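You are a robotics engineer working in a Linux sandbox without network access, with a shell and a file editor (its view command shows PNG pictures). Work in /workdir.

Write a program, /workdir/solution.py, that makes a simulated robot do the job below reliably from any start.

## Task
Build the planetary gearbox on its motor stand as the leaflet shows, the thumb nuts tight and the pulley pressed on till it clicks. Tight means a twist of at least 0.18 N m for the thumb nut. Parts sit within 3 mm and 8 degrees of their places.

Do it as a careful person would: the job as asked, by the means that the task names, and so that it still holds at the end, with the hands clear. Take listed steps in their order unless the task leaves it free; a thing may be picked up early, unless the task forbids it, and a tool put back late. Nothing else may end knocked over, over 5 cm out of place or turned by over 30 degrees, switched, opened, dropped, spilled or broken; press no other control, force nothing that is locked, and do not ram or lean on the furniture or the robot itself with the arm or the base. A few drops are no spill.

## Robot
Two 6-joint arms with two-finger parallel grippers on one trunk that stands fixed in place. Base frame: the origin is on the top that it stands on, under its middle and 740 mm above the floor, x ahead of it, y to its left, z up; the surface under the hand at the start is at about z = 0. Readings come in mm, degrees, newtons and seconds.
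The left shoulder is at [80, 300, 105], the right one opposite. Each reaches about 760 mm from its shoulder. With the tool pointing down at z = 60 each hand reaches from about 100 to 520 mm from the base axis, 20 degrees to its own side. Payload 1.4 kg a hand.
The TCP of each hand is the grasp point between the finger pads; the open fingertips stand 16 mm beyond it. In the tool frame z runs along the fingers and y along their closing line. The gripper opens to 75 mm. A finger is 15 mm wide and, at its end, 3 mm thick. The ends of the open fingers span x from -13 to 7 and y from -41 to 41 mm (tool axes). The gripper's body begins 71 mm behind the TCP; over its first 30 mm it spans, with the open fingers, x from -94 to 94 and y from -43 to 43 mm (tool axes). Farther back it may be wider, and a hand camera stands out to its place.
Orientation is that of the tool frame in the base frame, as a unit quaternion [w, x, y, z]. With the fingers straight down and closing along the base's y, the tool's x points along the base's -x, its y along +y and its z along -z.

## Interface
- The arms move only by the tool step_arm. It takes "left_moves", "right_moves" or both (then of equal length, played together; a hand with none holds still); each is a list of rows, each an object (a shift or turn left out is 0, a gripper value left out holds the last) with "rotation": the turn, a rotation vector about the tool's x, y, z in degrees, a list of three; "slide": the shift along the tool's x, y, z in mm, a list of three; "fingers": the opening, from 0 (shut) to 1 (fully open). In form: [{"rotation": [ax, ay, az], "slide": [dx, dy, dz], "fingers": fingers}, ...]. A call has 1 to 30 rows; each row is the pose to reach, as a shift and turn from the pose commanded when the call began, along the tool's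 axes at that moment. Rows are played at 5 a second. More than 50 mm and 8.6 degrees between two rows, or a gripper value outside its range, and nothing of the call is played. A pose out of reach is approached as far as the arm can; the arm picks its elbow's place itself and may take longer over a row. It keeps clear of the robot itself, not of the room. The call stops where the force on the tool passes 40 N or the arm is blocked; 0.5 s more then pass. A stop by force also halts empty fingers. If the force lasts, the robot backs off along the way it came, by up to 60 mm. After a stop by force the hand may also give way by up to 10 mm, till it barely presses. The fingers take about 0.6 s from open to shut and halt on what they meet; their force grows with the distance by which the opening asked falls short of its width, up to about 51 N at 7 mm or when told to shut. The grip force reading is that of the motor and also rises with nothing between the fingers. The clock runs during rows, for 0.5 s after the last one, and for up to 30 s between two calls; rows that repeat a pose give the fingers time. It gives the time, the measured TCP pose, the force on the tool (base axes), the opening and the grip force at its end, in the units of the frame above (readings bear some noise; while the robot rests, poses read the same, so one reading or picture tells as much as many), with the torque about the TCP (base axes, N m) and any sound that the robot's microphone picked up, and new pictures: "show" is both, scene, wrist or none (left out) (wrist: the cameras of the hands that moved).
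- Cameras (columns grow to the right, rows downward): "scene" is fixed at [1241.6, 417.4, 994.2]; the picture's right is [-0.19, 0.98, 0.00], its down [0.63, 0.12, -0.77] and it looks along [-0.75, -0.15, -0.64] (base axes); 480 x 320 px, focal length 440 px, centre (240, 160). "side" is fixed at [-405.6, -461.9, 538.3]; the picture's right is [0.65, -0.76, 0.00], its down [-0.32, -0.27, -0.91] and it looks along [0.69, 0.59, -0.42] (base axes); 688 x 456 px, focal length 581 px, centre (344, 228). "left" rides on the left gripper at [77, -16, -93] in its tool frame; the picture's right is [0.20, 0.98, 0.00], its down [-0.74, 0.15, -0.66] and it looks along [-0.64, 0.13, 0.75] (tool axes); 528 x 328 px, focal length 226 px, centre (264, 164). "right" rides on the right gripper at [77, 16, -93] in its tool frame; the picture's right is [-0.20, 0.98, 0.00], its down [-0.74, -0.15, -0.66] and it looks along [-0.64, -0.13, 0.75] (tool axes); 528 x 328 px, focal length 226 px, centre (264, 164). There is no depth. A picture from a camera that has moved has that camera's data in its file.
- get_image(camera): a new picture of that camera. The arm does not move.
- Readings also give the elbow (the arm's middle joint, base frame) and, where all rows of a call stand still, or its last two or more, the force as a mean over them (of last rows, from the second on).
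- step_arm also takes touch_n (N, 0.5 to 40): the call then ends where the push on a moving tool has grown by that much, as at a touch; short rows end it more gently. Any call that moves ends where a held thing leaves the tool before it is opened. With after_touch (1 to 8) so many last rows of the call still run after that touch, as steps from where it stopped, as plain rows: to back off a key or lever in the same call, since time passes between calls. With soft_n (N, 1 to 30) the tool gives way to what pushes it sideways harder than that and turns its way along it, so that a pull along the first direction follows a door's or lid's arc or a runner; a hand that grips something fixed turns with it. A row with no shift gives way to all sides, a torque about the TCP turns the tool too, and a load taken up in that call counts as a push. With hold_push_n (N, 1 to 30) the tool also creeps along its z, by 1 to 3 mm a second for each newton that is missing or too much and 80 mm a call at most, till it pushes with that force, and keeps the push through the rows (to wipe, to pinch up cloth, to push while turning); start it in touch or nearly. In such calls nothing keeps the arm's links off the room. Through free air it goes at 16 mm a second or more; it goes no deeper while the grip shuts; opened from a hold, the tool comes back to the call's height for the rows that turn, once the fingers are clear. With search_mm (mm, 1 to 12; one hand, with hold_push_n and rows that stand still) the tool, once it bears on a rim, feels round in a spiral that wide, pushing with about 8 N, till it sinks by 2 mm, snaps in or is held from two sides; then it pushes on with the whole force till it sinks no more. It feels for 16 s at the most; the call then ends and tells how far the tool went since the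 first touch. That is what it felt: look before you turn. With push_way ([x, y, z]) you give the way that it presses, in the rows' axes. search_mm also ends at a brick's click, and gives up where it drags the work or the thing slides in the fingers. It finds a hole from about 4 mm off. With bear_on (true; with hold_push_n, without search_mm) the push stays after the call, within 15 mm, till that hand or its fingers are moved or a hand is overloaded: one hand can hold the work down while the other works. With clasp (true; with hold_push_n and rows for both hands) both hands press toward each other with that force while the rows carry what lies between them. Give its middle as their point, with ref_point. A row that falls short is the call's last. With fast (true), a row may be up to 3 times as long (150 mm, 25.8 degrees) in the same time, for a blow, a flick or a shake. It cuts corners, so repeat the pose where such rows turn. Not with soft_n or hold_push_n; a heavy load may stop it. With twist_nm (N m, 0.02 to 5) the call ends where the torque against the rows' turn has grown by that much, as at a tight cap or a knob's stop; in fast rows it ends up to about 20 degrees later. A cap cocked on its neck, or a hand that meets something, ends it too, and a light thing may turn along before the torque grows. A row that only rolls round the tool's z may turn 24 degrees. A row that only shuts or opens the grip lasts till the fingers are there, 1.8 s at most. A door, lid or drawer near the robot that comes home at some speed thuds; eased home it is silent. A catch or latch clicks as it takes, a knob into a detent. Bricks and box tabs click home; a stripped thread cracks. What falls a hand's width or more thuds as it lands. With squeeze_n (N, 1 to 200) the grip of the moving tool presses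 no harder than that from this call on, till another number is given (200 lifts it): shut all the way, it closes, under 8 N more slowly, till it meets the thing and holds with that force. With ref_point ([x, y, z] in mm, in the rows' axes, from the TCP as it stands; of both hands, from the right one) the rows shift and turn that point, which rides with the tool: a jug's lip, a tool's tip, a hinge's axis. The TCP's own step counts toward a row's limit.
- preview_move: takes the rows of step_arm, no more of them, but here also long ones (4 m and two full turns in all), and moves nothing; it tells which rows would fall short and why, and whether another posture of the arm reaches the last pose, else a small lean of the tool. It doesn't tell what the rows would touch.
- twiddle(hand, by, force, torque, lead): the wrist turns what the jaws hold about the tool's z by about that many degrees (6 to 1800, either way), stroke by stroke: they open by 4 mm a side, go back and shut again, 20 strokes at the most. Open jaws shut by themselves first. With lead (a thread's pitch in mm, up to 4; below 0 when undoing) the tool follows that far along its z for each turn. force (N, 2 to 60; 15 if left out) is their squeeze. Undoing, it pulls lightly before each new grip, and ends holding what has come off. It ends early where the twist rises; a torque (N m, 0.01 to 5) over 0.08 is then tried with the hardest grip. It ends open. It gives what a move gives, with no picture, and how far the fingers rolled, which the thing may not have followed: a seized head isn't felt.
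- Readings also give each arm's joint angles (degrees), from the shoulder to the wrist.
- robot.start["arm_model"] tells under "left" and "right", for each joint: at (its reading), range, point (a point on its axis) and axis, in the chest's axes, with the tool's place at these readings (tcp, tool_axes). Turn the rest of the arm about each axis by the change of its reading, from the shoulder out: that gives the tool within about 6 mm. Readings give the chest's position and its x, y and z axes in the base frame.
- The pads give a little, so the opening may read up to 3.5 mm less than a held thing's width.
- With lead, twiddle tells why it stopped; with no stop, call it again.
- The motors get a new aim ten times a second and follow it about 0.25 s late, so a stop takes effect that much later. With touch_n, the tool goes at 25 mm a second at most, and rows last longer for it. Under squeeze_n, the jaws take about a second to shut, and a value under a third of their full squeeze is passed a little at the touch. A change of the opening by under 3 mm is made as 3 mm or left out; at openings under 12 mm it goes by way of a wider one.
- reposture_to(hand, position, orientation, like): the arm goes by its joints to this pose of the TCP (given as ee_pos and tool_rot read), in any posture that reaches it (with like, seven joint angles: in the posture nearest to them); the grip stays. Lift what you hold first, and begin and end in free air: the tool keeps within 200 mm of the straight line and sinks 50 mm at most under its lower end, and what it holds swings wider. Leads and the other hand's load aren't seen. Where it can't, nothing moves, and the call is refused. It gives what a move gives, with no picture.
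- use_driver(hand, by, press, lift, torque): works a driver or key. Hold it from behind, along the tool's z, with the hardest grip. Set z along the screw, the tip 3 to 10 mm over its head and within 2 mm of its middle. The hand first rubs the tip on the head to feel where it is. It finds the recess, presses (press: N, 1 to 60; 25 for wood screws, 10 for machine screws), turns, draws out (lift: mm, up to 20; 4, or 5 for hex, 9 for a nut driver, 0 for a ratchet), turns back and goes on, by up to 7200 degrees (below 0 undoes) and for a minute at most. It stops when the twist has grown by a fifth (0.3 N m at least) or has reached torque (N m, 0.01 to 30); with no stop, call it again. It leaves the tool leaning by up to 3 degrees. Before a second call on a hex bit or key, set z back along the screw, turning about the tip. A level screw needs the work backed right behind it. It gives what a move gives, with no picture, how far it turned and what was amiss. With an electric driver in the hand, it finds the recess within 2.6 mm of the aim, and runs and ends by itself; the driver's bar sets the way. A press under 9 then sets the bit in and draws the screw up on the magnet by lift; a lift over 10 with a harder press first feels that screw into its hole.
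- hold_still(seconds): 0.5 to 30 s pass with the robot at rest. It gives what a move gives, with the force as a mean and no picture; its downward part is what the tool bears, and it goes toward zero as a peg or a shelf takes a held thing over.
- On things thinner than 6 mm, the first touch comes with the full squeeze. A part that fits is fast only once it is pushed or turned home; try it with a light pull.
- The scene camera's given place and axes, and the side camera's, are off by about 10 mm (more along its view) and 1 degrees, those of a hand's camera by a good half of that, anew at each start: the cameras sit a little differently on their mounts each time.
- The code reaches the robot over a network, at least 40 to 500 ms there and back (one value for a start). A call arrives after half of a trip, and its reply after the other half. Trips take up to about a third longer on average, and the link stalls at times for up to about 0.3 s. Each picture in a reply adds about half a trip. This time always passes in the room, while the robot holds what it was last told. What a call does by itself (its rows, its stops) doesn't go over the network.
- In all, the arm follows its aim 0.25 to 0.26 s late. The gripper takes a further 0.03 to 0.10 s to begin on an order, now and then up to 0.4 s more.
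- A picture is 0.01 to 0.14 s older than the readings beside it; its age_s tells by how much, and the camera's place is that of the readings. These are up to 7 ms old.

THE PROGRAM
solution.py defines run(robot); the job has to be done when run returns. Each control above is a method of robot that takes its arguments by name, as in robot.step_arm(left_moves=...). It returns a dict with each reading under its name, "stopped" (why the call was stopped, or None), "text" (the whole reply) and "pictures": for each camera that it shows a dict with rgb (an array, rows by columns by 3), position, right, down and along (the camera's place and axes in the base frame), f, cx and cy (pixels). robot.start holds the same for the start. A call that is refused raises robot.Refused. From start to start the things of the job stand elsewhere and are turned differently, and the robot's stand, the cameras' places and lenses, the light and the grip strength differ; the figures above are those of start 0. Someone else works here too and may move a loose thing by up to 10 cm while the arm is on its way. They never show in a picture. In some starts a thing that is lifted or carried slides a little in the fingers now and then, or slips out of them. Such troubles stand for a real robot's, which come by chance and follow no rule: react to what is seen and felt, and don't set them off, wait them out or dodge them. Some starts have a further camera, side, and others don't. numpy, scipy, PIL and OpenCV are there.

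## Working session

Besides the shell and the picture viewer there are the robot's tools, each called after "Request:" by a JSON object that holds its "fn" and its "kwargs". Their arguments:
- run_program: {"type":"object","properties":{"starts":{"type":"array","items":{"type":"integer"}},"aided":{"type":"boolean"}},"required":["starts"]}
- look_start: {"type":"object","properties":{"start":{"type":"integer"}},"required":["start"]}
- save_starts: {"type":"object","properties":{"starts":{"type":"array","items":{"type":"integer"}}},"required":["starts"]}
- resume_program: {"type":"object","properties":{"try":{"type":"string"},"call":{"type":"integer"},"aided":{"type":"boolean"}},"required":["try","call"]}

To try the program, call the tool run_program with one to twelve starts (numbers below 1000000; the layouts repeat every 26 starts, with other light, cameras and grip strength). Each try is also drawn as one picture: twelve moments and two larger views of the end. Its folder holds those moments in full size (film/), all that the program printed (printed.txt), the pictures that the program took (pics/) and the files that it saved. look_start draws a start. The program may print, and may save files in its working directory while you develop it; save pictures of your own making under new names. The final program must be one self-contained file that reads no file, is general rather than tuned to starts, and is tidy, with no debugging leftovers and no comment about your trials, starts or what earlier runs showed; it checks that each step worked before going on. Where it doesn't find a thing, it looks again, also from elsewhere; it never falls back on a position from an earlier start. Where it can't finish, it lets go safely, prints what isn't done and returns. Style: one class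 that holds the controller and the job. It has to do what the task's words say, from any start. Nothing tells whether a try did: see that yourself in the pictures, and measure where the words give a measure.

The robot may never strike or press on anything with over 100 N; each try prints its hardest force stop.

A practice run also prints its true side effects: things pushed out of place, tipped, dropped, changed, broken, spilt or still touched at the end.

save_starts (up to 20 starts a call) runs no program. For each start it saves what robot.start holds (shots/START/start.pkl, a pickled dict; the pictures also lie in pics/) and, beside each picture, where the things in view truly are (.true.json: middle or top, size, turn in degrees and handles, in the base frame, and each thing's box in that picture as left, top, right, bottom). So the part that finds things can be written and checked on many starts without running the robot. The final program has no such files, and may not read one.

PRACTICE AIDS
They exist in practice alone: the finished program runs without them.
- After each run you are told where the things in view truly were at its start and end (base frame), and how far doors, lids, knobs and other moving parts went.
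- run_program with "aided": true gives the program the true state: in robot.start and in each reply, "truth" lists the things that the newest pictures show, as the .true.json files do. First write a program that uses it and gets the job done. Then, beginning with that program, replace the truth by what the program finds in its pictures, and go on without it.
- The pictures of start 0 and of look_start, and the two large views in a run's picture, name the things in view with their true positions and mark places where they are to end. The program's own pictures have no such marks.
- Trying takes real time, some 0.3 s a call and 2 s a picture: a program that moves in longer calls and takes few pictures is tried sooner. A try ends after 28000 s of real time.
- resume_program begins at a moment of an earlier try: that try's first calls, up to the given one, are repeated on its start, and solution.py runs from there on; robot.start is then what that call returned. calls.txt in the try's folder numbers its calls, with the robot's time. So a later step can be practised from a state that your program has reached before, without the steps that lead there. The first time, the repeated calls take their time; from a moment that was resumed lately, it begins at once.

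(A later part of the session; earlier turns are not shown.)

Request:
{"fn": "run_program", "kwargs": {"starts": [121,117,112,104,105,107], "aided": true}}

```text
start 121: the program ran to its end; ended at 2677 s after 714 calls; force stops 0; side effects: none; picture: runs/049_start121/film.png
truly, at the start (base frame, mm): gearbox motor stand middle [217.0, 284.0, 61.0], turned -1.0 degrees; planet carrier middle [207.0, 690.0, 12.0], turned -112.0 degrees; sun gear middle [189.0, 10.0, 7.0], turned -168.0 degrees; planet gear middle [86.0, -18.0, 7.0], turned -36.0 degrees; planet gear middle [270.0, 49.0, 7.0], turned -38.0 degrees; planet gear middle [149.0, -224.0, 7.0], turned 20.0 degrees; ring gear middle [416.0, 438.0, 12.0], turned 173.0 degrees; geared carrier plate middle [71.0, 573.0, 12.0], turned 76.0 degrees; planet carrier middle [330.0, 604.0, 12.0], turned 124.0 degrees; planet gear middle [346.0, 223.0, 7.0], turned -19.0 degrees; planet gear middle [218.0, 174.0, 7.0], turned 24.0 degrees; planet gear middle [156.0, 76.0, 7.0], turned 98.0 degrees; ring gear middle [209.0, 446.0, 12.0], turned -115.0 degrees; output plate middle [102.0, 708.0, 18.0], turned -147.0 degrees; gearbox cover middle [405.0, 68.0, 7.0], turned -87.0 degrees; ball bearing middle [466.0, 223.0, 5.0], turned 79.0 degrees
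truly, at the end (base frame, mm): gearbox motor stand middle [227.0, 285.0, 61.0], turned -6.0 degrees; planet carrier middle [207.0, 690.0, 12.0], turned -112.0 degrees; sun gear middle [189.0, 10.0, 7.0], turned -168.0 degrees; planet gear middle [86.0, -18.0, 7.0], turned -36.0 degrees; planet gear middle [270.0, 49.0, 7.0], turned -38.0 degrees; planet gear middle [149.0, -224.0, 7.0], turned 20.0 degrees; ring gear middle [416.0, 438.0, 12.0], turned 173.0 degrees; geared carrier plate middle [71.0, 573.0, 12.0], turned 76.0 degrees; planet carrier middle [330.0, 604.0, 12.0], turned 124.0 degrees; planet gear middle [346.0, 223.0, 7.0], turned -19.0 degrees; planet gear middle [218.0, 174.0, 7.0], turned 24.0 degrees; planet gear middle [156.0, 76.0, 7.0], turned 98.0 degrees; ring gear middle [240.0, 289.0, 68.0], turned -126.0 degrees; output plate middle [102.0, 708.0, 18.0], turned -147.0 degrees; gearbox cover middle [241.0, 290.0, 87.0], turned -125.0 degrees; ball bearing middle [466.0, 223.0, 5.0], turned 79.0 degrees
.7 x1.6', 'stand 0.35 c0.95 s1 e0.3 x1.0']
    #674 stroke 220 [0.2 0.3 0.4]  true [([224.0, 282.0, 61.0], 0.0, 0)]
   look 197 BAD ['cover 0.17 c0.51 s1 e0.5 x1.2']
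    #676 stroke 0 [ 0.8  0.2 -0.3]  true [([224.0, 282.0, 61.0], 0.0, 0)]
   look 198 BAD ['cover 0.13 c0.79 s4 e0.7 x1.6', 'stand 0.36 c0.95 s1 e0.3 x1.0']
    #678 stroke 220 [ 0.2 -0.   0.1]  true [([224.0, 282.0, 61.0], 0.0, 0)]
   look 199 BAD ['cover 0.17 c0.56 s2 e0.5 x1.2']
    #680 stroke 0 [-0.2 -0.2  0.7]  true [([224.0, 282.0, 61.0], 0.0, 0)]
   look 200 BAD ['cover 0.13 c0.80 s3 e0.7 x1.6', 'stand 0.33 c0.95 s1 e0.3 x1.0']
    #682 stroke 220 [0.4 0.5 0.7]  true [([224.0, 282.0, 61.0], 0.0, 0)]
   look 201 BAD ['cover 0.17 c0.53 s1 e0.5 x1.2']
    #684 stroke 0 [-0.6  0.7  0.1]  true [([224.0, 282.0, 61.0], 0.0, 0)]
   look 202 BAD ['cover 0.12 c0.79 s5 e0.7 x1.6', 'stand 0.34 c0.95 s1 e0.3 x1.0']
    #686 stroke 220 [-0.2 -0.4 -0. ]  true [([224.0, 282.0, 61.0], 0.0, 0)]
   look 203 BAD ['cover 0.17 c0.56 s2 e0.6 x1.2']
    #688 stroke 0 [-0.7  0.  -0.4]  true [([224.0, 282.0, 61.0], 0.0, 0)]
   look 204 BAD ['cover 0.13 c0.82 s5 e0.7 x1.6', 'stand 0.33 c0.98 s1 e0.3 x1.0']
    #690 stroke 220 [-0.4  0.6 -0.2]  true [([224.0, 282.0, 61.0], -1.0, 0)]
   look 205 BAD ['cover 0.16 c0.57 s2 e0.5 x1.2']
    #692 stroke 0 [-0.4 -0.1 -0. ]  true [([224.0, 282.0, 61.0], -1.0, 0)]
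   look 206 BAD ['cover 0.13 c0.81 s5 e0.7 x1.6', 'stand 0.36 c0.98 s1 e0.3 x1.0']
    #694 stroke 220 [-0.2  0.9  0.1]  true [([224.0, 282.0, 61.0], -1.0, 0)]
   look 207 BAD ['cover 0.16 c0.56 s3 e0.5 x1.2']
    #696 stroke 0 [-0.4  0.2 -0.5]  true [([224.0, 282.0, 61.0], -1.0, 0)]
   look 208 BAD ['cover 0.14 c0.60 s4 e0.6 x1.9']
    #698 stroke 188 [ 0.1 -1.3 -0.3]  true [([224.0, 281.0, 61.0], -1.0, 0)]
   look 209 BAD ['cover 0.18 c0.55 s6 e0.5 x1.2']
    #700 stroke 0 [-0.6  0.4 -0.7]  true [([224.0, 281.0, 61.0], -1.0, 0)]
   look 210 BAD ['cover 0.14 c0.67 s6 e0.7 x1.9']
    #702 stroke 150 [-0.7  0.8  0.1]  true [([224.0, 281.0, 61.0], -1.0, 0)]
    #709 twists [0.0, 0.11, 0.2, 0.44] friction [0.13 0.13 0.13 0.12 0.12 0.12 0.13 0.13 0.13]  true [([227.0, 285.0, 61.0], -6.0, 0)]
   look 211 BAD ['cover 0.12 c0.75 s1 e0.9 x1.5', 'ring 0.28 c0.48 s23 e0.2 x1.4', 'stand 0.35 c0.86 s3 e0.2 x1.0']
  TRUE stand [237.44 283.9 ] 174.0 ring(1.2 0.3 56.0 y-0 t0) cove(0.3 -0.8 81.0 y1 t0)
== 15 call 712 t=2672 real 2337 cpu 187
  TRUE stand [237.44 283.9 ] 174.0 ring(1.2 0.3 56.0 y-0 t0) cove(0.3 -0.8 81.0 y1 t0)

start 117: the program ran to its end; ended at 297 s after 119 calls; force stops 0; side effects: none; picture: runs/049_start117/film.png
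truly, at the start (base frame, mm): gearbox motor stand middle [314.0, 146.0, 61.0], turned -66.0 degrees; planet carrier middle [567.0, 312.0, 12.0], turned -118.0 degrees; sun gear middle [229.0, -87.0, 7.0], turned 152.0 degrees; planet gear middle [216.0, 235.0, 7.0], turned 87.0 degrees; planet gear middle [129.0, -19.0, 7.0], turned -37.0 degrees; planet gear middle [192.0, 7.0, 7.0], turned 32.0 degrees; ring gear middle [509.0, 196.0, 12.0], turned -130.0 degrees; geared carrier plate middle [436.0, 487.0, 12.0], turned -63.0 degrees; planet carrier middle [684.0, 365.0, 12.0], turned 94.0 degrees; planet gear middle [114.0, -150.0, 7.0], turned -174.0 degrees; planet gear middle [49.0, 110.0, 7.0], turned -129.0 degrees; planet gear middle [-52.0, -179.0, 7.0], turned -91.0 degrees; ring gear middle [278.0, 364.0, 12.0], turned -162.0 degrees; output plate middle [599.0, 445.0, 18.0], turned 24.0 degrees; gearbox cover middle [378.0, -93.0, 7.0], turned 45.0 degrees; ball bearing middle [171.0, -326.0, 5.0], turned 30.0 degrees
truly, at the end (base frame, mm): gearbox motor stand middle [314.0, 146.0, 61.0], turned -66.0 degrees; planet carrier middle [-112.0, 131.0, 12.0], turned 105.0 degrees; sun gear middle [229.0, -87.0, 7.0], turned 152.0 degrees; planet gear middle [216.0, 235.0, 7.0], turned 87.0 degrees; planet gear middle [129.0, -19.0, 7.0], turned -37.0 degrees; planet gear middle [192.0, 38.0, 7.0], turned 30.0 degrees; ring gear middle [509.0, 196.0, 12.0], turned -130.0 degrees; geared carrier plate middle [436.0, 487.0, 12.0], turned -63.0 degrees; planet carrier middle [684.0, 365.0, 12.0], turned 94.0 degrees; planet gear middle [114.0, -150.0, 7.0], turned -174.0 degrees; planet gear middle [49.0, 109.0, 7.0], turned -129.0 degrees; planet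 gear middle [-52.0, -179.0, 7.0], turned -91.0 degrees; ring gear middle [278.0, 364.0, 12.0], turned -162.0 degrees; output plate middle [599.0, 445.0, 18.0], turned 24.0 degrees; gearbox cover middle [378.0, -93.0, 7.0], turned 45.0 degrees; ball bearing middle [171.0, -326.0, 5.0], turned 30.0 degrees
20 bear(177,-328)[7 -] carr(581,317)[11 -0] carr(696,355)[12 -0] cove(389,-89)[7 -0] gear(444,493)[12 -0] nut(159,-216) nut(167,110) nut(41,-103) outp(604,440)[13 -1] plan(-44,-177)[7 -] plan(121,-149)[7 -] plan(137,-18)[8 -] plan(200,7)[8 -] plan(226,236)[11 -] plan(57,112)[9 -] pull(-76,-117) ring(283,363)[12 -0] ring(514,189)[10 -0] stan(327,136)[10 -0] sun(236,-86)[8 -]
== survey call 41 t=96 real 66 cpu 21
  grasp carrier left at [581. 317.] cost 2.5 tilt 45 direct False q [ -8.  41.  73.  48.  51. -59.]
    width 8.5 inhand [ 0.42  0.07  0.04 -0.17 -0.17 -1.14]
## tipped carrier t=154 [('planet carrier', [-193.0, 25.0, 18.0], 9.0, 103)] [(array([-189.,   23.]), np.float64(106.0), False)]
## found carrier t=154 [('planet carrier', [-193.0, 25.0, 18.0], 9.0, 103)] [(array([-189.,   23.]), np.float64(106.0), False)]
    #63 MISTAKEN bearing  
  grasp carrier left at [-191.   24.] cost 26.2 tilt 45 direct False q [147.   8. 109.  50. 134.  66.]
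    width 8.5 inhand [-6.55  0.25 25.37 54.24 92.35 42.23]
    #74 put down tilt 13 [ 1.69 -1.14 -1.05 -0.38 -0.61 -0.1 ] 
  grasp carrier left at [-103.  129.] cost 0.8 tilt 10 direct True q [131. -10. 130.  52.  93.  11.]
    width 60.7 inhand [-0.77 -0.06  0.43  0.08  0.09 -0.26]
## fetched carrier t=225 [('planet carrier', [-116.0, 133.0, 41.0], 120.0, 1)] []
    #91 put down tilt 0 [ 2.52  0.72  0.01  0.05 -0.63 -0.22] 
## done carrier t=241 [('planet carrier', [-112.0, 131.0, 12.0], 105.0, 0)] [(array([-101.,  128.]), np.float64(-135.0), True)]
## RESULT carrier True
  grasp planet left at [200.   8.] cost 0.8 tilt 10 direct True q [ 64.  15. 107.  51.  91.   4.]
    width 32.6 inhand [ 0.2  -1.25  0.66 -0.31  0.12 -0.13]
Traceback (most recent call last):
  File "solution.py", line 2350, in run
    try: tip_over(j,kind)
         ~~~~~~~~^^^^^^^^
  File "solution.py", line 2329, in tip_over
    j.go(arm,place(z=30)@at@inv(part.T),q,calm=6); j.watch(arm); j.glide(arm,place(z=-1)@at@inv(part.T),calm=8,mend=0)
    ~~~~^^^^^^^^^^^^^^^^^^^^^^^^^^^^^^^^^^^^^^^^^
  File "solution.py", line 1386, in go
    raise RuntimeError('a place is out of reach')
RuntimeError: a place is out of reach
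    #113 put down tilt 0 [ 0.23 -0.55  0.05 -0.59 -0.08 -0.19]

start 112: the program ran to its end; ended at 358 s after 123 calls; force stops 0; side effects: none; picture: runs/049_start112/film.png
truly, at the start (base frame, mm): gearbox motor stand middle [226.0, -12.0, 61.0], turned -19.0 degrees; planet carrier middle [550.0, -21.0, 12.0], turned 6.0 degrees; sun gear middle [30.0, 163.0, 7.0], turned 150.0 degrees; planet gear middle [-30.0, -293.0, 7.0], turned -41.0 degrees; planet gear middle [235.0, -137.0, 7.0], turned -82.0 degrees; planet gear middle [-92.0, -36.0, 7.0], turned -86.0 degrees; ring gear middle [398.0, -140.0, 12.0], turned 170.0 degrees; geared carrier plate middle [386.0, 175.0, 12.0], turned 44.0 degrees; planet carrier middle [651.0, -20.0, 12.0], turned -145.0 degrees; planet gear middle [140.0, 146.0, 7.0], turned 10.0 degrees; planet gear middle [-167.0, -20.0, 7.0], turned -83.0 degrees; planet gear middle [-266.0, -114.0, 7.0], turned 76.0 degrees; ring gear middle [391.0, 17.0, 12.0], turned -180.0 degrees; output plate middle [546.0, 196.0, 18.0], turned 126.0 degrees; gearbox cover middle [-32.0, -151.0, 7.0], turned -160.0 degrees; ball bearing middle [92.0, -120.0, 5.0], turned -148.0 degrees
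truly, at the end (base frame, mm): gearbox motor stand middle [226.0, -12.0, 61.0], turned -19.0 degrees; planet carrier middle [550.0, -21.0, 12.0], turned 6.0 degrees; sun gear middle [30.0, 163.0, 7.0], turned 150.0 degrees; planet gear middle [-30.0, -293.0, 7.0], turned -41.0 degrees; planet gear middle [235.0, -137.0, 7.0], turned -82.0 degrees; planet gear middle [-92.0, -36.0, 7.0], turned -86.0 degrees; ring gear middle [398.0, -140.0, 12.0], turned 170.0 degrees; geared carrier plate middle [-235.0, 192.0, 16.0], turned 9.0 degrees; planet carrier middle [651.0, -20.0, 12.0], turned -145.0 degrees; planet gear middle [140.0, 146.0, 7.0], turned 10.0 degrees; planet gear middle [-167.0, -20.0, 7.0], turned -83.0 degrees; planet gear middle [-266.0, -114.0, 7.0], turned 76.0 degrees; ring gear middle [391.0, 17.0, 12.0], turned -180.0 degrees; output plate middle [546.0, 196.0, 18.0], turned 126.0 degrees; gearbox cover middle [-32.0, -151.0, 7.0], turned -160.0 degrees; ball bearing middle [92.0, -120.0, 5.0], turned -148.0 degrees
[ 1.01 -1.51 -0.1  -0.16 -0.27  0.14] 
  grasp nut left at [-131.  102.] cost 0.6 tilt 10 direct True q [136.   2. 120.  44.  90.  -1.]
    width 23.8 inhand [-1.72  0.51 -0.28  0.11  0.42 -0.09]
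## fetched nut t=232 [] []
    #85 put down tilt 0 [-0.24 -0.09 -0.09 -0.15 -0.19  0.16] 
## done nut t=246 [] [(array([-130.,  101.]), np.float64(-119.0), True)]
## RESULT nut True
  grasp geared plate left at [377. 168.] cost 0.3 tilt 45 direct False q [ 19. -11. 142.   2.  81. -10.]
    width 32.6 inhand [ 0.4  -1.34  1.2  -0.35  0.02  0.13]
## tipped geared plate t=314 [('geared carrier plate', [-235.0, 192.0, 16.0], 9.0, 112)] [(array([-246.,  186.]), np.float64(-92.0), False)]
## found geared plate t=314 [('geared carrier plate', [-235.0, 192.0, 16.0], 9.0, 112)] [(array([-246.,  186.]), np.float64(-92.0), False)]
   #113 t=334 step_arm {'right hand out of reach, approached as far as the arm can': "row 4 (row 4: the arm would meet the robot's body; short by 3.0 mm and 1.0 degrees)"}
geared plate: the right arm was held up: out of reach.
   #115 t=336 step_arm {'right hand out of reach, approached as far as the arm can': "row 2 (row 2: the arm would meet the robot's body; short by 14.0 mm and 2.0 degrees)"}
geared plate: the right arm was held up: out of reach.
## found geared plate t=336 [('geared carrier plate', [-235.0, 192.0, 16.0], 9.0, 112)] [(array([-246.,  186.]), np.float64(-93.0), False)]
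   #116 t=342 step_arm {'right hand out of reach, approached as far as the arm can': "row 2 (row 2: the arm would meet the robot's body; short by 38.0 mm and 6.0 degrees)"}
geared plate: the right arm was held up: out of reach.
   #118 t=344 step_arm {'right hand out of reach, approached as far as the arm can': "row 2 (row 2: the arm would meet the robot's body; short by 15.0 mm and 3.0 degrees)"}
geared plate: the right arm was held up: out of reach.
## found geared plate t=344 [('geared carrier plate', [-235.0, 192.0, 16.0], 9.0, 112)] [(array([-246.,  186.]), np.float64(-93.0), False)]
   #119 t=346 step_arm {'right hand out of reach, approached as far as the arm can': "row 2 (row 2: the arm would meet the robot's body; short by 13.0 mm and 2.0 degrees)"}
geared plate: the right arm was held up: out of reach.
   #121 t=348 step_arm {'right hand out of reach, approached as far as the arm can': "row 2 (row 2: the arm would meet the robot's body; short by 16.0 mm and 3.0 degrees)"}
geared plate: the right arm was held up: out of reach.
## RESULT geared plate False

start 104: the program ran to its end; ended at 362 s after 139 calls; force stops 0; side effects: none; picture: runs/049_start104/film.png
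truly, at the start (base frame, mm): gearbox motor stand middle [256.0, 202.0, 61.0], turned 69.0 degrees; planet carrier middle [101.0, 621.0, 12.0], turned 119.0 degrees; sun gear middle [295.0, -263.0, 7.0], turned 133.0 degrees; planet gear middle [190.0, -99.0, 7.0], turned -130.0 degrees; planet gear middle [288.0, 81.0, 7.0], turned -3.0 degrees; planet gear middle [339.0, -35.0, 7.0], turned -12.0 degrees; ring gear middle [330.0, 415.0, 12.0], turned -86.0 degrees; geared carrier plate middle [30.0, 448.0, 12.0], turned 177.0 degrees; planet carrier middle [327.0, 621.0, 12.0], turned -120.0 degrees; planet gear middle [312.0, -169.0, 7.0], turned 52.0 degrees; planet gear middle [190.0, 72.0, 7.0], turned -56.0 degrees; planet gear middle [428.0, -135.0, 7.0], turned 46.0 degrees; ring gear middle [192.0, 378.0, 12.0], turned -88.0 degrees; output plate middle [176.0, 501.0, 18.0], turned -160.0 degrees; gearbox cover middle [430.0, 125.0, 7.0], turned -17.0 degrees; ball bearing middle [422.0, 7.0, 5.0], turned -82.0 degrees
truly, at the end (base frame, mm): gearbox motor stand middle [256.0, 202.0, 61.0], turned 69.0 degrees; planet carrier middle [101.0, 621.0, 12.0], turned 119.0 degrees; sun gear middle [295.0, -263.0, 7.0], turned 133.0 degrees; planet gear middle [-32.0, 555.0, 7.0], turned -75.0 degrees; planet gear middle [288.0, 81.0, 7.0], turned -3.0 degrees; planet gear middle [339.0, -35.0, 7.0], turned -12.0 degrees; ring gear middle [330.0, 415.0, 12.0], turned -86.0 degrees; geared carrier plate middle [30.0, 448.0, 12.0], turned 177.0 degrees; planet carrier middle [327.0, 621.0, 12.0], turned -120.0 degrees; planet gear middle [312.0, -169.0, 7.0], turned 52.0 degrees; planet gear middle [190.0, 72.0, 7.0], turned -56.0 degrees; planet gear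 middle [428.0, -135.0, 7.0], turned 46.0 degrees; ring gear middle [192.0, 378.0, 12.0], turned -88.0 degrees; output plate middle [176.0, 501.0, 18.0], turned -160.0 degrees; gearbox cover middle [430.0, 125.0, 7.0], turned -17.0 degrees; ball bearing middle [403.0, -310.0, 15.0], turned -14.0 degrees
20 bear(414,1)[9 -] carr(101,613)[3 -1] carr(328,623)[4 -1] cove(429,117)[9 -0] gear(31,445)[6 -0] nut(103,-77) nut(213,0) nut(243,-207) outp(179,501)[5 -1] plan(182,-102)[8 -] plan(183,69)[7 -] plan(280,76)[8 -] plan(304,-172)[9 -] plan(331,-39)[9 -] plan(419,-139)[10 -] pull(71,64) ring(187,368)[6 -1] ring(326,404)[6 -0] stan(254,208)[6 -1] sun(287,-267)[9 -]
== survey call 23 t=66 real 41 cpu 14
  grasp planet left at [ 183. -101.] cost 0.7 tilt 45 direct False q [ 73.   8. 125.   1.  91.  -3.]
    width 32.2 inhand [-0.61  1.3   0.11 -0.27  0.06  0.46]
## tipped planet t=133 [('planet gear', [-58.0, 613.0, 17.0], -60.0, 90)] [(array([-66., 612.]), np.float64(-151.0), False)]
## found planet t=133 [('planet gear', [-58.0, 613.0, 17.0], -60.0, 90)] [(array([-66., 612.]), np.float64(-151.0), False)]
  grasp planet left at [-65. 612.] cost 20.0 tilt 10 direct False q [-110.   14.  103.   60.   81.  -86.]
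    width 32.8 inhand [-6.94 -0.13 17.24 11.02 88.35 11.88]
    #57 put down tilt 34 [-3.35 -0.28  4.75  0.11  0.16  0.  ] 
  grasp planet left at [-39. 554.] cost 0.6 tilt 10 direct True q [-110.    2.  121.   45.   90.  -11.]
    width 32.8 inhand [-0.07  0.05  0.23 -0.04 -0.03 -0.27]
## fetched planet t=195 [('planet gear', [-30.0, 556.0, 34.0], -76.0, 180)] []
    #73 put down tilt 0 [-1.1  -1.49 -0.14 -0.22  0.52 -0.  ] 
## done planet t=210 [('planet gear', [-32.0, 555.0, 7.0], -75.0, 180)] [(array([-41., 552.]), np.float64(-120.0), True)]
## RESULT planet True
  grasp bearing right at [413.   1.] cost 1.1 tilt 38 direct False q [ 42.  22. 106.  12.  95.   6.]
    width 30.4 inhand [ 1.47  0.66  0.02  0.1  -0.06 -0.23]
## tipped bearing t=256 [('ball bearing', [403.0, -310.0, 15.0], -14.0, 90)] [(array([ 394., -316.]), np.float64(70.0), False)]
## found bearing t=256 [('ball bearing', [403.0, -310.0, 15.0], -14.0, 90)] [(array([ 394., -316.]), np.float64(70.0), False)]
   look 34 BAD ['bearing 0.75 c0.13 s1 e1.0 x1.3']
bearing: the bearing is not where it was seen.
## found bearing t=277 [('ball bearing', [403.0, -310.0, 15.0], -14.0, 90)] [(array([ 393., -315.]), np.float64(76.0), False)]
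   look 37 BAD ['bearing 0.78 c0.32 s1 e1.0 x1.4']
bearing: the bearing is not where it was seen.
## found bearing t=333 [('ball bearing', [403.0, -310.0, 15.0], -14.0, 90)] [(array([ 386., -313.]), np.float64(80.0), False)]
   look 46 BAD ['bearing 0.74 c0.13 s2 e1.0 x1.3']
bearing: the bearing is not where it was seen.
## RESULT bearing False

start 105: the program ran to its end; ended at 315 s after 135 calls; force stops 0; side effects: none; picture: runs/049_start105/film.png
truly, at the start (base frame, mm): gearbox motor stand middle [331.0, 153.0, 61.0], turned 114.0 degrees; planet carrier middle [253.0, 536.0, 12.0], turned 26.0 degrees; sun gear middle [206.0, 160.0, 7.0], turned 91.0 degrees; planet gear middle [135.0, -35.0, 7.0], turned -115.0 degrees; planet gear middle [149.0, -220.0, 7.0], turned -5.0 degrees; planet gear middle [449.0, -128.0, 7.0], turned 22.0 degrees; ring gear middle [473.0, 332.0, 12.0], turned -104.0 degrees; geared carrier plate middle [418.0, 656.0, 12.0], turned -168.0 degrees; planet carrier middle [386.0, 472.0, 12.0], turned 170.0 degrees; planet gear middle [325.0, 299.0, 7.0], turned -119.0 degrees; planet gear middle [121.0, 42.0, 7.0], turned -85.0 degrees; planet gear middle [494.0, -19.0, 7.0], turned -109.0 degrees; ring gear middle [257.0, 397.0, 12.0], turned -179.0 degrees; output plate middle [244.0, 664.0, 18.0], turned 148.0 degrees; gearbox cover middle [385.0, -25.0, 7.0], turned -87.0 degrees; ball bearing middle [49.0, -90.0, 5.0], turned -70.0 degrees
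truly, at the end (base frame, mm): gearbox motor stand middle [331.0, 153.0, 61.0], turned 114.0 degrees; planet carrier middle [253.0, 536.0, 12.0], turned 26.0 degrees; sun gear middle [206.0, 160.0, 7.0], turned 91.0 degrees; planet gear middle [135.0, -35.0, 7.0], turned -115.0 degrees; planet gear middle [149.0, -220.0, 7.0], turned -5.0 degrees; planet gear middle [449.0, -128.0, 7.0], turned 22.0 degrees; ring gear middle [473.0, 332.0, 12.0], turned -104.0 degrees; geared carrier plate middle [418.0, 656.0, 12.0], turned -168.0 degrees; planet carrier middle [386.0, 472.0, 12.0], turned 170.0 degrees; planet gear middle [325.0, 299.0, 7.0], turned -119.0 degrees; planet gear middle [121.0, 42.0, 7.0], turned -85.0 degrees; planet gear middle [494.0, -19.0, 7.0], turned -109.0 degrees; ring gear middle [257.0, 397.0, 12.0], turned -179.0 degrees; output plate middle [102.0, 556.0, 18.0], turned 135.0 degrees; gearbox cover middle [385.0, -25.0, 7.0], turned -87.0 degrees; ball bearing middle [49.0, -90.0, 5.0], turned -70.0 degrees
20 bear(49,-89)[1 -] carr(252,533)[6 -1] carr(399,469)[6 -0] cove(386,-33)[3 -1] gear(433,656)[8 -1] nut(283,-133) nut(287,-9) nut(455,-250) outp(257,661)[8 -0] plan(122,42)[2 -] plan(136,-35)[2 -] plan(148,-219)[1 -] plan(327,297)[3 -] plan(449,-130)[3 -] plan(495,-22)[4 -] pull(355,-222) ring(255,396)[5 -1] ring(475,323)[4 -0] stan(330,161)[4 -0] sun(208,160)[3 -]
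== survey call 29 t=76 real 49 cpu 15
  grasp pulley right at [ 356. -221.] cost 0.4 tilt 45 direct False q [ 17. -20. 150.   3.  93.   0.]
    width 37.8 inhand [ 2.21  0.39  1.16  0.09 -0.39  0.1 ]
## tipped pulley t=116 [] [(array([ 386., -308.]), np.float64(76.0), False)]
## found pulley t=116 [] [(array([ 386., -308.]), np.float64(76.0), False)]
  grasp pulley right at [ 386. -308.] cost 13.2 tilt 36 direct False q [ 19.  33.  91.  76. 118. -55.]
    width 38.8 inhand [-7.84  0.12 22.12 12.6  88.68 10.9 ]
    #59 put down tilt 8 [ 0.13 -1.14  0.64 -0.11 -0.36 -0.17] 
  grasp pulley left at [201.  11.] cost 2.1 tilt 10 direct True q [ 64.  15. 107.  50.  92.   1.]
    width 38.5 inhand [ 0.73  0.54  0.3   0.19  0.12 -0.11]
## fetched pulley t=181 [] []
    #78 put down tilt 0 [-0.64 -0.73 -0.23 -0.25  0.27  0.1 ] 
## done pulley t=197 [] [(array([200.,  69.]), np.float64(60.0), True)]
## RESULT pulley True
  grasp output plate left at [255. 662.] cost 1.1 tilt 45 direct False q [-53.   7. 122.  13. 116.  24.]
    width 13.3 inhand [ 0.32  0.82  2.    0.39 -0.05  0.36]
## tipped output plate t=240 [('output plate', [60.0, 643.0, 11.0], 106.0, 119)] [(array([ 57., 637.]), np.float64(-0.0), False)]
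## found output plate t=240 [('output plate', [60.0, 643.0, 11.0], 106.0, 119)] [(array([ 57., 637.]), np.float64(-0.0), False)]
  grasp output plate left at [ 56. 637.] cost 25.0 tilt 36 direct False q [-64.  29.  92.  78. 125. -61.]
    width 12.9 inhand [ -5.46   0.1   24.36  61.53 105.54  35.82]
    #112 put down tilt 31 [-0.26 -0.71  0.01 -0.28 -0.04  0.05] 
  grasp output plate left at [142. 588.] cost 0.8 tilt 10 direct True q [-71.   6. 112.  53.  90. -16.]
    width 12.9 inhand [ 0.32 -0.71  0.98 -0.22 -0.14 -0.26]
## fetched output plate t=295 [('output plate', [135.0, 590.0, 51.0], 133.0, 1)] []
    #129 put down tilt 0 [ 1.44 -1.22  0.04 -0.42 -0.16  0.33] 
## done output plate t=310 [('output plate', [102.0, 556.0, 18.0], 135.0, 0)] [(array([110., 552.]), np.float64(135.0), True)]
## RESULT output plate True

start 107: the program ran to its end; ended at 412 s after 148 calls; force stops 0; side effects: none; picture: runs/049_start107/film.png
truly, at the start (base frame, mm): gearbox motor stand middle [202.0, -173.0, 61.0], turned -38.0 degrees; planet carrier middle [543.0, -396.0, 12.0], turned -35.0 degrees; sun gear middle [343.0, 16.0, 7.0], turned 12.0 degrees; planet gear middle [222.0, -73.0, 7.0], turned 23.0 degrees; planet gear middle [406.0, -134.0, 7.0], turned -60.0 degrees; planet gear middle [-30.0, 224.0, 7.0], turned 73.0 degrees; ring gear middle [322.0, -388.0, 12.0], turned 130.0 degrees; geared carrier plate middle [641.0, -348.0, 12.0], turned -4.0 degrees; planet carrier middle [595.0, -489.0, 12.0], turned -162.0 degrees; planet gear middle [-88.0, -72.0, 7.0], turned 138.0 degrees; planet gear middle [-9.0, 116.0, 7.0], turned -2.0 degrees; planet gear middle [262.0, -11.0, 7.0], turned 95.0 degrees; ring gear middle [478.0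, -213.0, 12.0], turned 142.0 degrees; output plate middle [429.0, -485.0, 18.0], turned 167.0 degrees; gearbox cover middle [99.0, -119.0, 7.0], turned -138.0 degrees; ball bearing middle [226.0, 204.0, 5.0], turned 165.0 degrees
truly, at the end (base frame, mm): gearbox motor stand middle [202.0, -173.0, 61.0], turned -38.0 degrees; planet carrier middle [-157.0, -163.0, 12.0], turned 30.0 degrees; sun gear middle [-161.0, -47.0, 7.0], turned -30.0 degrees; planet gear middle [222.0, -73.0, 7.0], turned 23.0 degrees; planet gear middle [406.0, -134.0, 7.0], turned -60.0 degrees; planet gear middle [-30.0, 224.0, 7.0], turned 73.0 degrees; ring gear middle [322.0, -388.0, 12.0], turned 130.0 degrees; geared carrier plate middle [641.0, -348.0, 12.0], turned -4.0 degrees; planet carrier middle [595.0, -489.0, 12.0], turned -162.0 degrees; planet gear middle [-88.0, -72.0, 7.0], turned 138.0 degrees; planet gear middle [-9.0, 116.0, 7.0], turned -2.0 degrees; planet gear middle [262.0, -11.0, 7.0], turned 95.0 degrees; ring gear middle [478.0, -213.0, 12.0], turned 142.0 degrees; output plate middle [429.0, -485.0, 18.0], turned 167.0 degrees; gearbox cover middle [99.0, -119.0, 7.0], turned -138.0 degrees; ball bearing middle [226.0, 204.0, 5.0], turned 165.0 degrees
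0.5 inhand [ 0.3  -0.14 -0.16 -0.14  0.03 -0.08]
## fetched carrier t=212 [('planet carrier', [-224.0, -161.0, 40.0], 89.0, 0)] []
    #79 put down tilt 0 [ 2.46 -0.34  0.04  0.2  -0.37 -0.02] 
## done carrier t=231 [('planet carrier', [-157.0, -163.0, 12.0], 30.0, 0)] [(array([-163., -168.]), np.float64(150.0), True)]
## RESULT carrier True
  grasp sun left at [343.  16.] cost 0.7 tilt 45 direct False q [ 48.   5. 130.   2. 100.  10.]
    width 32.5 inhand [-0.22  0.37 -0.18 -0.02 -0.12  0.53]
## tipped sun t=280 [('sun gear', [346.0, 149.0, 17.0], -15.0, 90)] [(array([346., 147.]), np.float64(75.0), False)]
## found sun t=280 [('sun gear', [346.0, 149.0, 17.0], -15.0, 90)] [(array([346., 147.]), np.float64(75.0), False)]
  grasp sun left at [346. 149.] cost 16.0 tilt 30 direct False q [ 19.  12. 108.  59.  59. -88.]
    width 32.9 inhand [-6.95 -0.13 16.57  9.22 89.18 10.06]
    #116 put down tilt 14 [-1.51 -2.21  9.13 -0.34 -0.37 -0.69] 
   #122 t=348 step_arm {'right hand out of reach, approached as far as the arm can': "row 19 (row 19: the arm would meet the robot's body; short by 6.0 mm and 0.0 degrees)"}
sun: the right arm was held up: out of reach.
   #124 t=351 step_arm {'right hand out of reach, approached as far as the arm can': "row 2 (row 2: the arm would meet the robot's body; short by 4.0 mm and 3.0 degrees)"}
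sun: the right arm was held up: out of reach.
## found sun t=351 [('sun gear', [-149.0, -20.0, 7.0], -77.0, 180)] [(array([-149.,  -21.]), np.float64(-16.0), True)]
   #126 t=359 step_arm {'right hand out of reach, approached as far as the arm can': "row 2 (row 2: the arm would meet the robot's body; short by 4.0 mm and 2.0 degrees)"}
sun: the right arm was held up: out of reach.
   #128 t=362 step_arm {'right hand out of reach, approached as far as the arm can': "row 2 (row 2: the arm would meet the robot's body; short by 10.0 mm and 5.0 degrees)"}
sun: the right arm was held up: out of reach.
## found sun t=362 [('sun gear', [-149.0, -20.0, 7.0], -77.0, 180)] [(array([-149.,  -21.]), np.float64(-16.0), True)]
  grasp sun right at [-149.  -21.] cost 4.5 tilt 20 direct True q [128.  11. 111.  43. 102.  40.]
    width 32.5 inhand [ 0.17 -0.46 -1.38  0.06 -0.06 -0.72]
## fetched sun t=386 [('sun gear', [-147.0, -19.0, 34.0], -77.0, 180)] []
    #142 put down tilt 0 [-0.51  1.27 -0.3   0.42  0.04 -0.07] 
## done sun t=404 [('sun gear', [-161.0, -47.0, 7.0], -30.0, 180)] [(array([-161.,  -49.]), np.float64(30.0), True)]
## RESULT sun True
```

```bash
cd /workdir; grep -v "stroke \|BAD" runs/049_start121/printed.txt | cut -c1-230 | head -150
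```

```text
20 bear(452,227)[14 -] carr(193,699)[17 0] carr(318,601)[16 -] cove(392,65)[13 0] gear(53,568)[16 1] nut(270,-88) nut(338,-65) nut(36,130) outp(90,713)[18 -] plan(140,-226)[9 -] plan(143,76)[12 -] plan(205,175)[13 -] plan(258,51)[
== survey call 33 t=98 real 64 cpu 18
  grasp ring left at [191. 442.] cost 1.4 tilt 0 direct True q [-38.  -2. 124.  54.  89.  19.]
    width 9.2 inhand [-0.42  0.16  0.74 -0.06  0.05 -0.11]
    #47 line up [ 0.26  0.44 69.89  1.52 -0.13  0.15] true [ 0.69  5.08 68.   -4.  ]
    #49 line up [ 0.41  2.6  68.82  2.13  0.36  0.23] true [ 1.56  6.78 67.   -5.  ]
    #51 line up [-0.54 -0.3  70.77 -0.1   0.19  0.01] true [ 0.1   4.15 66.   -5.  ]
    #52 sink 61.0 [-2.44  2.34 66.62  1.47  0.1   0.28] 
    #53 wriggle [-1.54  2.49 67.17  0.92  0.48 -0.16] 
    #54 wriggle [-2.61  1.71 66.87  1.16  0.69 -0.42] 
    #55 wriggle [ 1.78  1.58 66.51  1.53  0.37 -0.5 ] 
    #56 sink 58.5 [ 1.06  1.92 66.32  1.85 -0.7   0.1 ] 
    #57 wriggle [-1.53  4.47 65.92  1.54  0.33 -0.24] 
    #58 wriggle [-0.51  2.41 65.84  1.67  0.23 -0.38] 
    #59 wriggle [-0.56  1.17 65.65  1.7   0.46 -0.75] 
    #60 seen [-1.78  1.73 65.14  2.56  1.84 -0.93] true [-0.    4.11 65.   -6.  ]
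    #62 line up [ 0.2  -0.2  70.29  0.08 -0.33  0.39] true [ 1.85  3.18 66.   -5.  ]
    #63 sink 61.0 [-1.86  1.42 66.65  1.38  0.16 -0.04] 
    #64 wriggle [-1.94  2.89 67.01  0.81  0.52 -0.33] 
    #65 wriggle [-0.94  2.18 66.57  1.4   0.4  -0.31] 
    #66 wriggle [-1.16  1.34 66.66  1.33  0.87 -0.6 ] 
    #67 sink 58.7 [-0.87  1.39 66.38  1.45 -0.06 -0.01] 
    #68 wriggle [-2.43  4.19 65.93  1.37  0.75  0.08] 
    #69 wriggle [-1.69  1.71 66.01  1.38  0.64 -0.32] 
    #70 wriggle [-0.48  0.48 65.9   1.43  0.88 -0.84] 
    #71 seen [-0.87  0.22 66.14  1.6   1.02 -0.93] true [ 0.87  3.62 65.   -6.  ]
    #73 line up [ 0.4   0.8  71.09  0.28 -0.18 -0.01] true [ 1.95  5.42 68.   -5.  ]
    #75 line up [-0.2   0.73 71.53  0.25 -0.22  0.19] true [ 1.46  4.54 68.   -5.  ]
    #77 line up [ 0.41 -0.31 71.62 -0.02 -0.07  0.12] true [ 1.46  4.54 67.   -5.  ]
    #78 sink 61.0 [-1.61  2.93 66.53  1.68  0.05 -0.02] 
    #79 wriggle [-1.7   3.15 66.28  1.49  0.51 -0.42] 
    #80 wriggle [-1.8   2.98 66.04  1.63  0.74 -0.58] 
    #81 wriggle [-0.72  0.35 65.8   1.63  0.52 -0.82] 
    #82 sink 57.8 [-0.54  0.94 65.64  1.76 -0.16  0.17] 
    #83 wriggle [-1.19  3.38 65.97  0.99  0.66 -0.42] 
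    #84 wriggle [-1.59  1.4  65.71  1.46  0.64 -0.56] 
    #85 wriggle [ 0.88  2.12 65.64  1.34  0.42 -0.9 ] 
    #86 seen [-0.77  2.93 64.68  1.89  2.26 -1.01] true [ 1.84  5.37 64.   -6.  ]
  TRUE stand [227.5  283.82] 179.0 ring(-5.6 -1.1 120.0 y-6 t2)
== fail1 call 86 t=322 real 242 cpu 32
Step 6 (ring): the ring does not go into its seat.
    #92 line up [-2.08  0.55 68.58 -0.62  1.72  0.3 ] true [ 1.26  2.26 68.   -6.  ]
    #94 line up [-0.34  0.37 70.83  0.06  0.57  0.27] true [ 2.62  2.65 69.   -6.  ]
    #95 sink 61.0 [ 0.69  0.08 60.01  0.    0.09  0.05] 
    #96 sink 52.0 [ 1.44 -2.57 55.86 -0.07 -0.59  0.11] 
    #97 wriggle [ 1.27 -1.97 55.89 -0.65 -0.46 -0.04] 
    #98 wriggle [ 1.12 -1.84 56.02 -0.88 -0.47 -0.31] 
    #99 wriggle [ 1.47 -1.38 55.55 -0.8  -0.84 -0.53] 
    #100 sink 47.5 [ 2.33 -2.69 54.88 -0.05 -1.31  0.06] 
    #101 wriggle [ 1.82 -1.58 55.57  0.15 -0.49  0.11] 
    #102 wriggle [ 1.15 -1.28 55.72 -0.72 -0.72 -0.13] 
    #103 wriggle [ 2.16 -1.43 55.32 -0.62 -1.09 -0.45] 
    #104 seen [ 1.83 -4.29 55.24 -1.08 -1.05 -1.57] true [ 5.05 -3.5  51.   -8.  ]
    #106 line up [-0.24  0.57 70.68 -0.14  0.28  0.11] true [ 3.8   2.06 69.   -6.  ]
    #108 line up [-0.24  0.25 70.86  0.    0.08 -0.06] true [ 3.3   1.19 69.   -6.  ]
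    #109 sink 61.0 [ 0.06 -0.18 60.83 -0.14  0.11  0.19] 
    #110 sink 52.8 [ 0.73 -3.03 55.77 -0.53 -0.34  0.  ] 
    #111 sink 47.8 [ 1.11 -3.21 54.47  0.12 -0.85 -0.08] 
    #112 wriggle [ 1.27 -2.55 55.1  -0.44 -0.58 -0.13] 
    #113 wriggle [ 1.13 -1.97 55.47 -0.91 -0.43 -0.01] 
    #114 wriggle [ 1.08 -1.66 55.21 -0.81 -0.57 -0.25] 
    #115 sink 47.2 [ 1.75 -2.84 54.27  0.39 -1.22  0.27] 
    #116 wriggle [ 1.47 -1.87 55.19 -0.24 -0.59  0.04] 
    #117 wriggle [ 1.1  -1.5  55.36 -0.71 -0.45  0.01] 
    #118 wriggle [ 1.09 -1.19 55.28 -0.98 -0.82 -0.34] 
    #119 seen [ 1.79 -4.13 55.09 -1.37 -0.87 -1.7 ] true [ 4.91 -2.26 51.   -8.  ]
    #121 line up [ 0.07  0.89 71.42  0.13  0.16  0.12] true [ 3.24  2.46 69.   -6.  ]
    #123 line up [-0.89 -0.4  71.67 -0.15  0.24  0.09] true [ 2.72  1.6  69.   -6.  ]
    #125 line up [ 0.17 -0.05 70.95  0.04 -0.09 -0.08] true [ 3.58  1.09 68.   -6.  ]
    #126 sink 61.0 [ 0.18 -0.35 60.48 -0.24 -0.18  0.33] 
    #127 sink 52.5 [ 0.93 -2.83 54.97 -0.49 -0.38  0.33] 
    #128 sink 47.0 [ 1.37 -3.   53.79 -0.1  -1.02  0.04] 
    #129 wriggle [ 1.3  -2.57 54.4  -0.39 -0.65 -0.16] 
    #130 wriggle [ 1.07 -2.24 54.74 -0.97 -0.49 -0.2 ] 
    #131 wriggle [ 1.4  -1.82 54.7  -1.1  -0.61 -0.3 ] 
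    #132 sink 46.7 [ 2.01 -2.36 53.66  0.08 -1.28  0.22] 
    #133 wriggle [ 1.68 -1.82 54.18 -0.2  -0.79 -0.14] 
    #134 wriggle [ 1.02 -1.46 54.23 -0.45 -0.78  0.  ] 
    #135 wriggle [ 1.48 -0.71 54.69 -0.91 -0.76 -0.38] 
    #136 seen [ 1.8  -4.17 54.59 -1.27 -0.84 -1.76] true [ 4.7  -3.42 50.   -9.  ]
  TRUE stand [233.49 286.55] -177.0 ring(0.6 5.8 106.0 y-9 t8)
== fail2 call 136 t=539 real 414 cpu 41
Step 6 (ring): the ring does not go into its seat.
    #142 put down tilt 0 [-0.14 -0.36 -0.35  0.12  0.26  0.05] 
  grasp ring left at [228. 518.] cost 0.1 tilt 0 direct True q [-40.  -3. 125.  54.  89. -64.]
    width 9.6 inhand [-0.46  1.94  0.22  0.16 -0.05 -0.36]
    #159 line up [ 0.74  0.46 70.29  0.03 -0.12  0.27] true [ 0.93 -0.52 71.   -5.  ]
    #161 line up [-0.1   0.56 70.32  0.05  0.11  0.09] true [ 0.09  0.02 71.   -5.  ]
    #162 sink 61.0 [-0.55 -1.56 65.1   0.01 -0.23  0.11] 
    #163 wriggle [ 0.48  0.04 65.26  0.12 -0.24 -0.4 ] 
    #164 wriggle [ 0.18 -0.24 65.1   0.24 -0.25 -0.5 ] 
    #165 wriggle [-1.55 -0.7  65.15  0.26  0.09 -1.03] 
    #166 sink 57.1 [-0.2  -2.3  64.47  0.21 -0.59  0.13] 
    #167 wriggle [ 0.94 -0.37 64.85  0.12 -0.34 -0.14] 
    #168 wriggle [-0.42  0.44 64.66 -0.02 -0.24 -0.65] 
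    #169 wriggle [ 1.19  0.68 65.    0.12 -0.23 -1.01] 
    #170 seen [ 1.42  0.35 65.07  0.08 -0.17 -0.98] true [ 1.66 -1.11 66.   -6.  ]
    #172 line up [-0.43  0.76 70.42  0.17  0.43  0.49] true [-0.75  0.57 70.   -5.  ]
    #174 line up [ 0.2   0.48 71.73  0.22 -0.11  0.26] true [ 0.09  0.02 72.   -5.  ]
    #175 sink 61.0 [-0.79 -2.5  65.18 -0.27 -0.18 -0.14] 
    #176 wriggle [ 0.93 -1.   64.82 -0.14 -0.19 -0.4 ] 
    #177 wriggle [ 0.37 -0.53 64.75 -0.16 -0.2  -0.81] 
    #178 wriggle [-0.26 -0.16 64.75 -0.19 -0.33 -0.76] 
    #179 sink 56.8 [ 0.18 -1.53 64.49  0.38 -0.58 -0.13] 
    #180 wriggle [-0.05 -0.93 64.87 -0.05 -0.2  -0.4 ] 
    #181 wriggle [ 0.91 -0.74 64.44 -0.16 -0.19 -0.81] 
    #182 wriggle [-0.51  1.73 64.68  0.39 -0.14 -0.92] 
    #183 seen [-0.95  1.38 65.32  0.63  0.27 -0.75] true [-0.85  0.52 66.   -6.  ]
    #185 line up [ 0.17  0.17 70.32  0.12 -0.04 -0.2 ] true [-0.01 -0.02 71.   -6.  ]
    #186 sink 61.0 [-0.03 -2.44 65.03 -0.13 -0.25 -0.45] 
    #187 wriggle [ 0.73 -1.53 65.13 -0.1  -0.01 -0.46] 
    #188 wriggle [-0.4   0.78 64.88  0.21 -0.06 -0.56] 
    #189 wriggle [-1.06 -1.19 65.   -0.02 -0.04 -0.87] 
    #190 sink 57.0 [-0.35 -3.34 64.5  -0.17 -0.47  0.07] 
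    #191 wriggle [ 0.03 -0.87 65.1  -0.25 -0.01 -0.57] 
    #192 wriggle [-0.41  0.15 64.99 -0.03 -0.03 -0.46] 
    #193 wriggle [ 0.56 -0.94 65.01 -0.24 -0.   -0.98] 
    #194 seen [ 0.83 -1.54 65.12 -0.23  0.08 -1.01] true [ 1.56 -1.16 66.   -7.  ]
  TRUE stand [232.49 286.55] -177.0 ring(0.2 1.9 122.0 y-7 t0)
== fail3 call 194 t=774 real 597 cpu 57
Step 6 (ring): the ring does not go into its seat.
    #200 line up [ 0.73  0.12 71.44  0.04 -0.13 -0.32] true [ 1.37  0.27 71.   -6.  ]
    #202 line up [-0.42  0.49 70.89  0.04 -0.03  0.18] true [ 0.53  0.82 71.   -6.  ]
    #203 sink 61.0 [-1.13 -3.5  64.86 -0.31 -0.1  -0.07] 
    #204 wriggle [ 0.51 -0.5  65.12 -0.18  0.01 -0.43] 
    #205 wriggle [-0.06 -1.14 65.09 -0.32 -0.11 -0.78] 
    #206 wriggle [ 0.41  1.27 65.09 -0.09 -0.02 -0.83] 
    #207 sink 57.1 [-0.25 -4.05 64.28 -0.23 -0.44  0.01] 
    #208 wriggle [ 0.14 -0.95 65.19 -0.01 -0.36 -0.15] 
    #209 wriggle [ 0.54 -0.14 64.81 -0.33 -0.1  -0.67] 
    #210 wriggle [ 0.54 -0.58 64.74 -0.21 -0.1  -0.82] 
    #211 seen [ 0.54 -0.89 65.3   0.27  0.32 -0.82] true [ 1.56 -1.16 66.   -7.  ]
    #213 line up [-0.7   0.55 70.4   0.21  0.05  0.1 ] true [-0.31  1.36 71.   -6.  ]
    #215 line up [-0.04  0.22 71.12 -0.08 -0.05  0.19] true [ 0.53  0.82 71.   -6.  ]
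    #216 sink 61.0 [-0.51 -3.08 65.2  -0.06 -0.03 -0.07] 
    #217 wriggle [ 0.08 -0.98 64.99 -0.18  0.08 -0.59] 
    #218 wriggle [ 1.51 -0.72 65.21 -0.06 -0.04 -0.58] 
    #219 wriggle [ 0.57 -0.07 65.1  -0.18  0.07 -0.84] 
    #220 sink 57.1 [-0.47 -3.2  64.42 -0.01 -0.39  0.11] 
    #221 wriggle [ 0.08 -1.68 65.14 -0.32 -0.03 -0.42] 
    #222 wriggle [ 0.31 -0.27 64.96 -0.35 -0.16 -0.83] 
    #223 wriggle [-1.3   0.9  65.24  0.12  0.03 -0.47] 
    #224 seen [-2.22  0.9  65.51  0.25  0.28 -0.31] true [-1.69  1.07 66.   -6.  ]
    #226 line up [ 0.27 -0.55 69.9   0.12  0.06 -0.2 ] true [ 1.37  0.27 70.   -6.  ]
    #228 line up [ 0.76  0.58 71.61  0.28 -0.11  0.03] true [ 1.37  0.27 71.   -6.  ]
    #230 line up [ 0.39  0.77 71.49  0.11 -0.08 -0.11] true [ 1.08  1.66 71.   -6.  ]
    #231 sink 61.0 [-1.09 -2.01 65.27 -0.26 -0.16  0.14] 
    #232 wriggle [ 0.27 -0.69 65.04 -0.35 -0.03 -0.03] 
    #233 wriggle [ 0.09 -0.71 65.15 -0.35 -0.04 -0.39] 
    #234 wriggle [ 0.67  1.3  64.88 -0.39 -0.18 -1.16] 
```

```bash
cd /workdir; cut -c1-260 runs/049_start112/printed.txt | head -14; ls runs/049_start112; tail -14 runs/049_start112/calls.txt | cut -c1-300
```

```text
20 bear(91,-123)[3 -] carr(542,-20)[2 0] carr(656,-12)[3 0] cove(-38,-157)[5 0] gear(377,170)[3 0] nut(-199,66) nut(108,31) nut(118,-225) outp(547,191)[3 0] plan(-167,-27)[7 -] plan(-268,-123)[10 -] plan(-28,-298)[5 -] plan(-93,-42)[6 -] plan(137,142)[4 -] pla
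== survey call 23 t=66 real 43 cpu 19
  grasp nut left at [-198.   66.] cost 0.3 tilt 45 direct False q [139.  -8. 141.  -2.  88.  -4.]
    width 23.5 inhand [ 0.79  0.61  0.07  0.   -0.26  0.47]
   look 16 BAD ['nut 0.30 c0.11 s3 e0.8 x1.7']
## tipped nut t=116 [] [(array([-249.,  211.]), np.float64(-89.0), False)]
## found nut t=116 [] [(array([-249.,  211.]), np.float64(-89.0), False)]
nut: the nut is not where it was seen.
## found nut t=133 [] [(array([-249.,  213.]), np.float64(-90.0), False)]
   #52 t=158 step_arm {'right hand out of reach, approached as far as the arm can': "row 7 (row 7: the arm would meet the robot's body; short by 12.0 mm and 0.0 degrees)"}
nut: the right arm was held up: out of reach.
   #54 t=160 step_arm {'right hand out of reach, approached as far as the arm can': "row 1 (row 1: the arm would meet the robot's body; short by 3.0 mm and 1.0 degrees)"}
nut: the right arm was held up: out of reach.
## found nut t=160 [] [(array([-249.,  213.]), np.float64(-90.0), False)]
calls.txt
ck_survey.pkl
film
film.png
look
pics
printed.txt
solution.py
110 329.4 s step_arm
111 330.9 s step_arm
112 331.2 s get_image
113 333.8 s step_arm
114 335.1 s step_arm
115 336.3 s step_arm
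116 341.6 s step_arm
117 342.8 s step_arm
118 344.1 s step_arm
119 345.6 s step_arm
120 346.9 s step_arm
121 348.2 s step_arm
122 349.9 s step_arm
123 358.0 s step_arm
```

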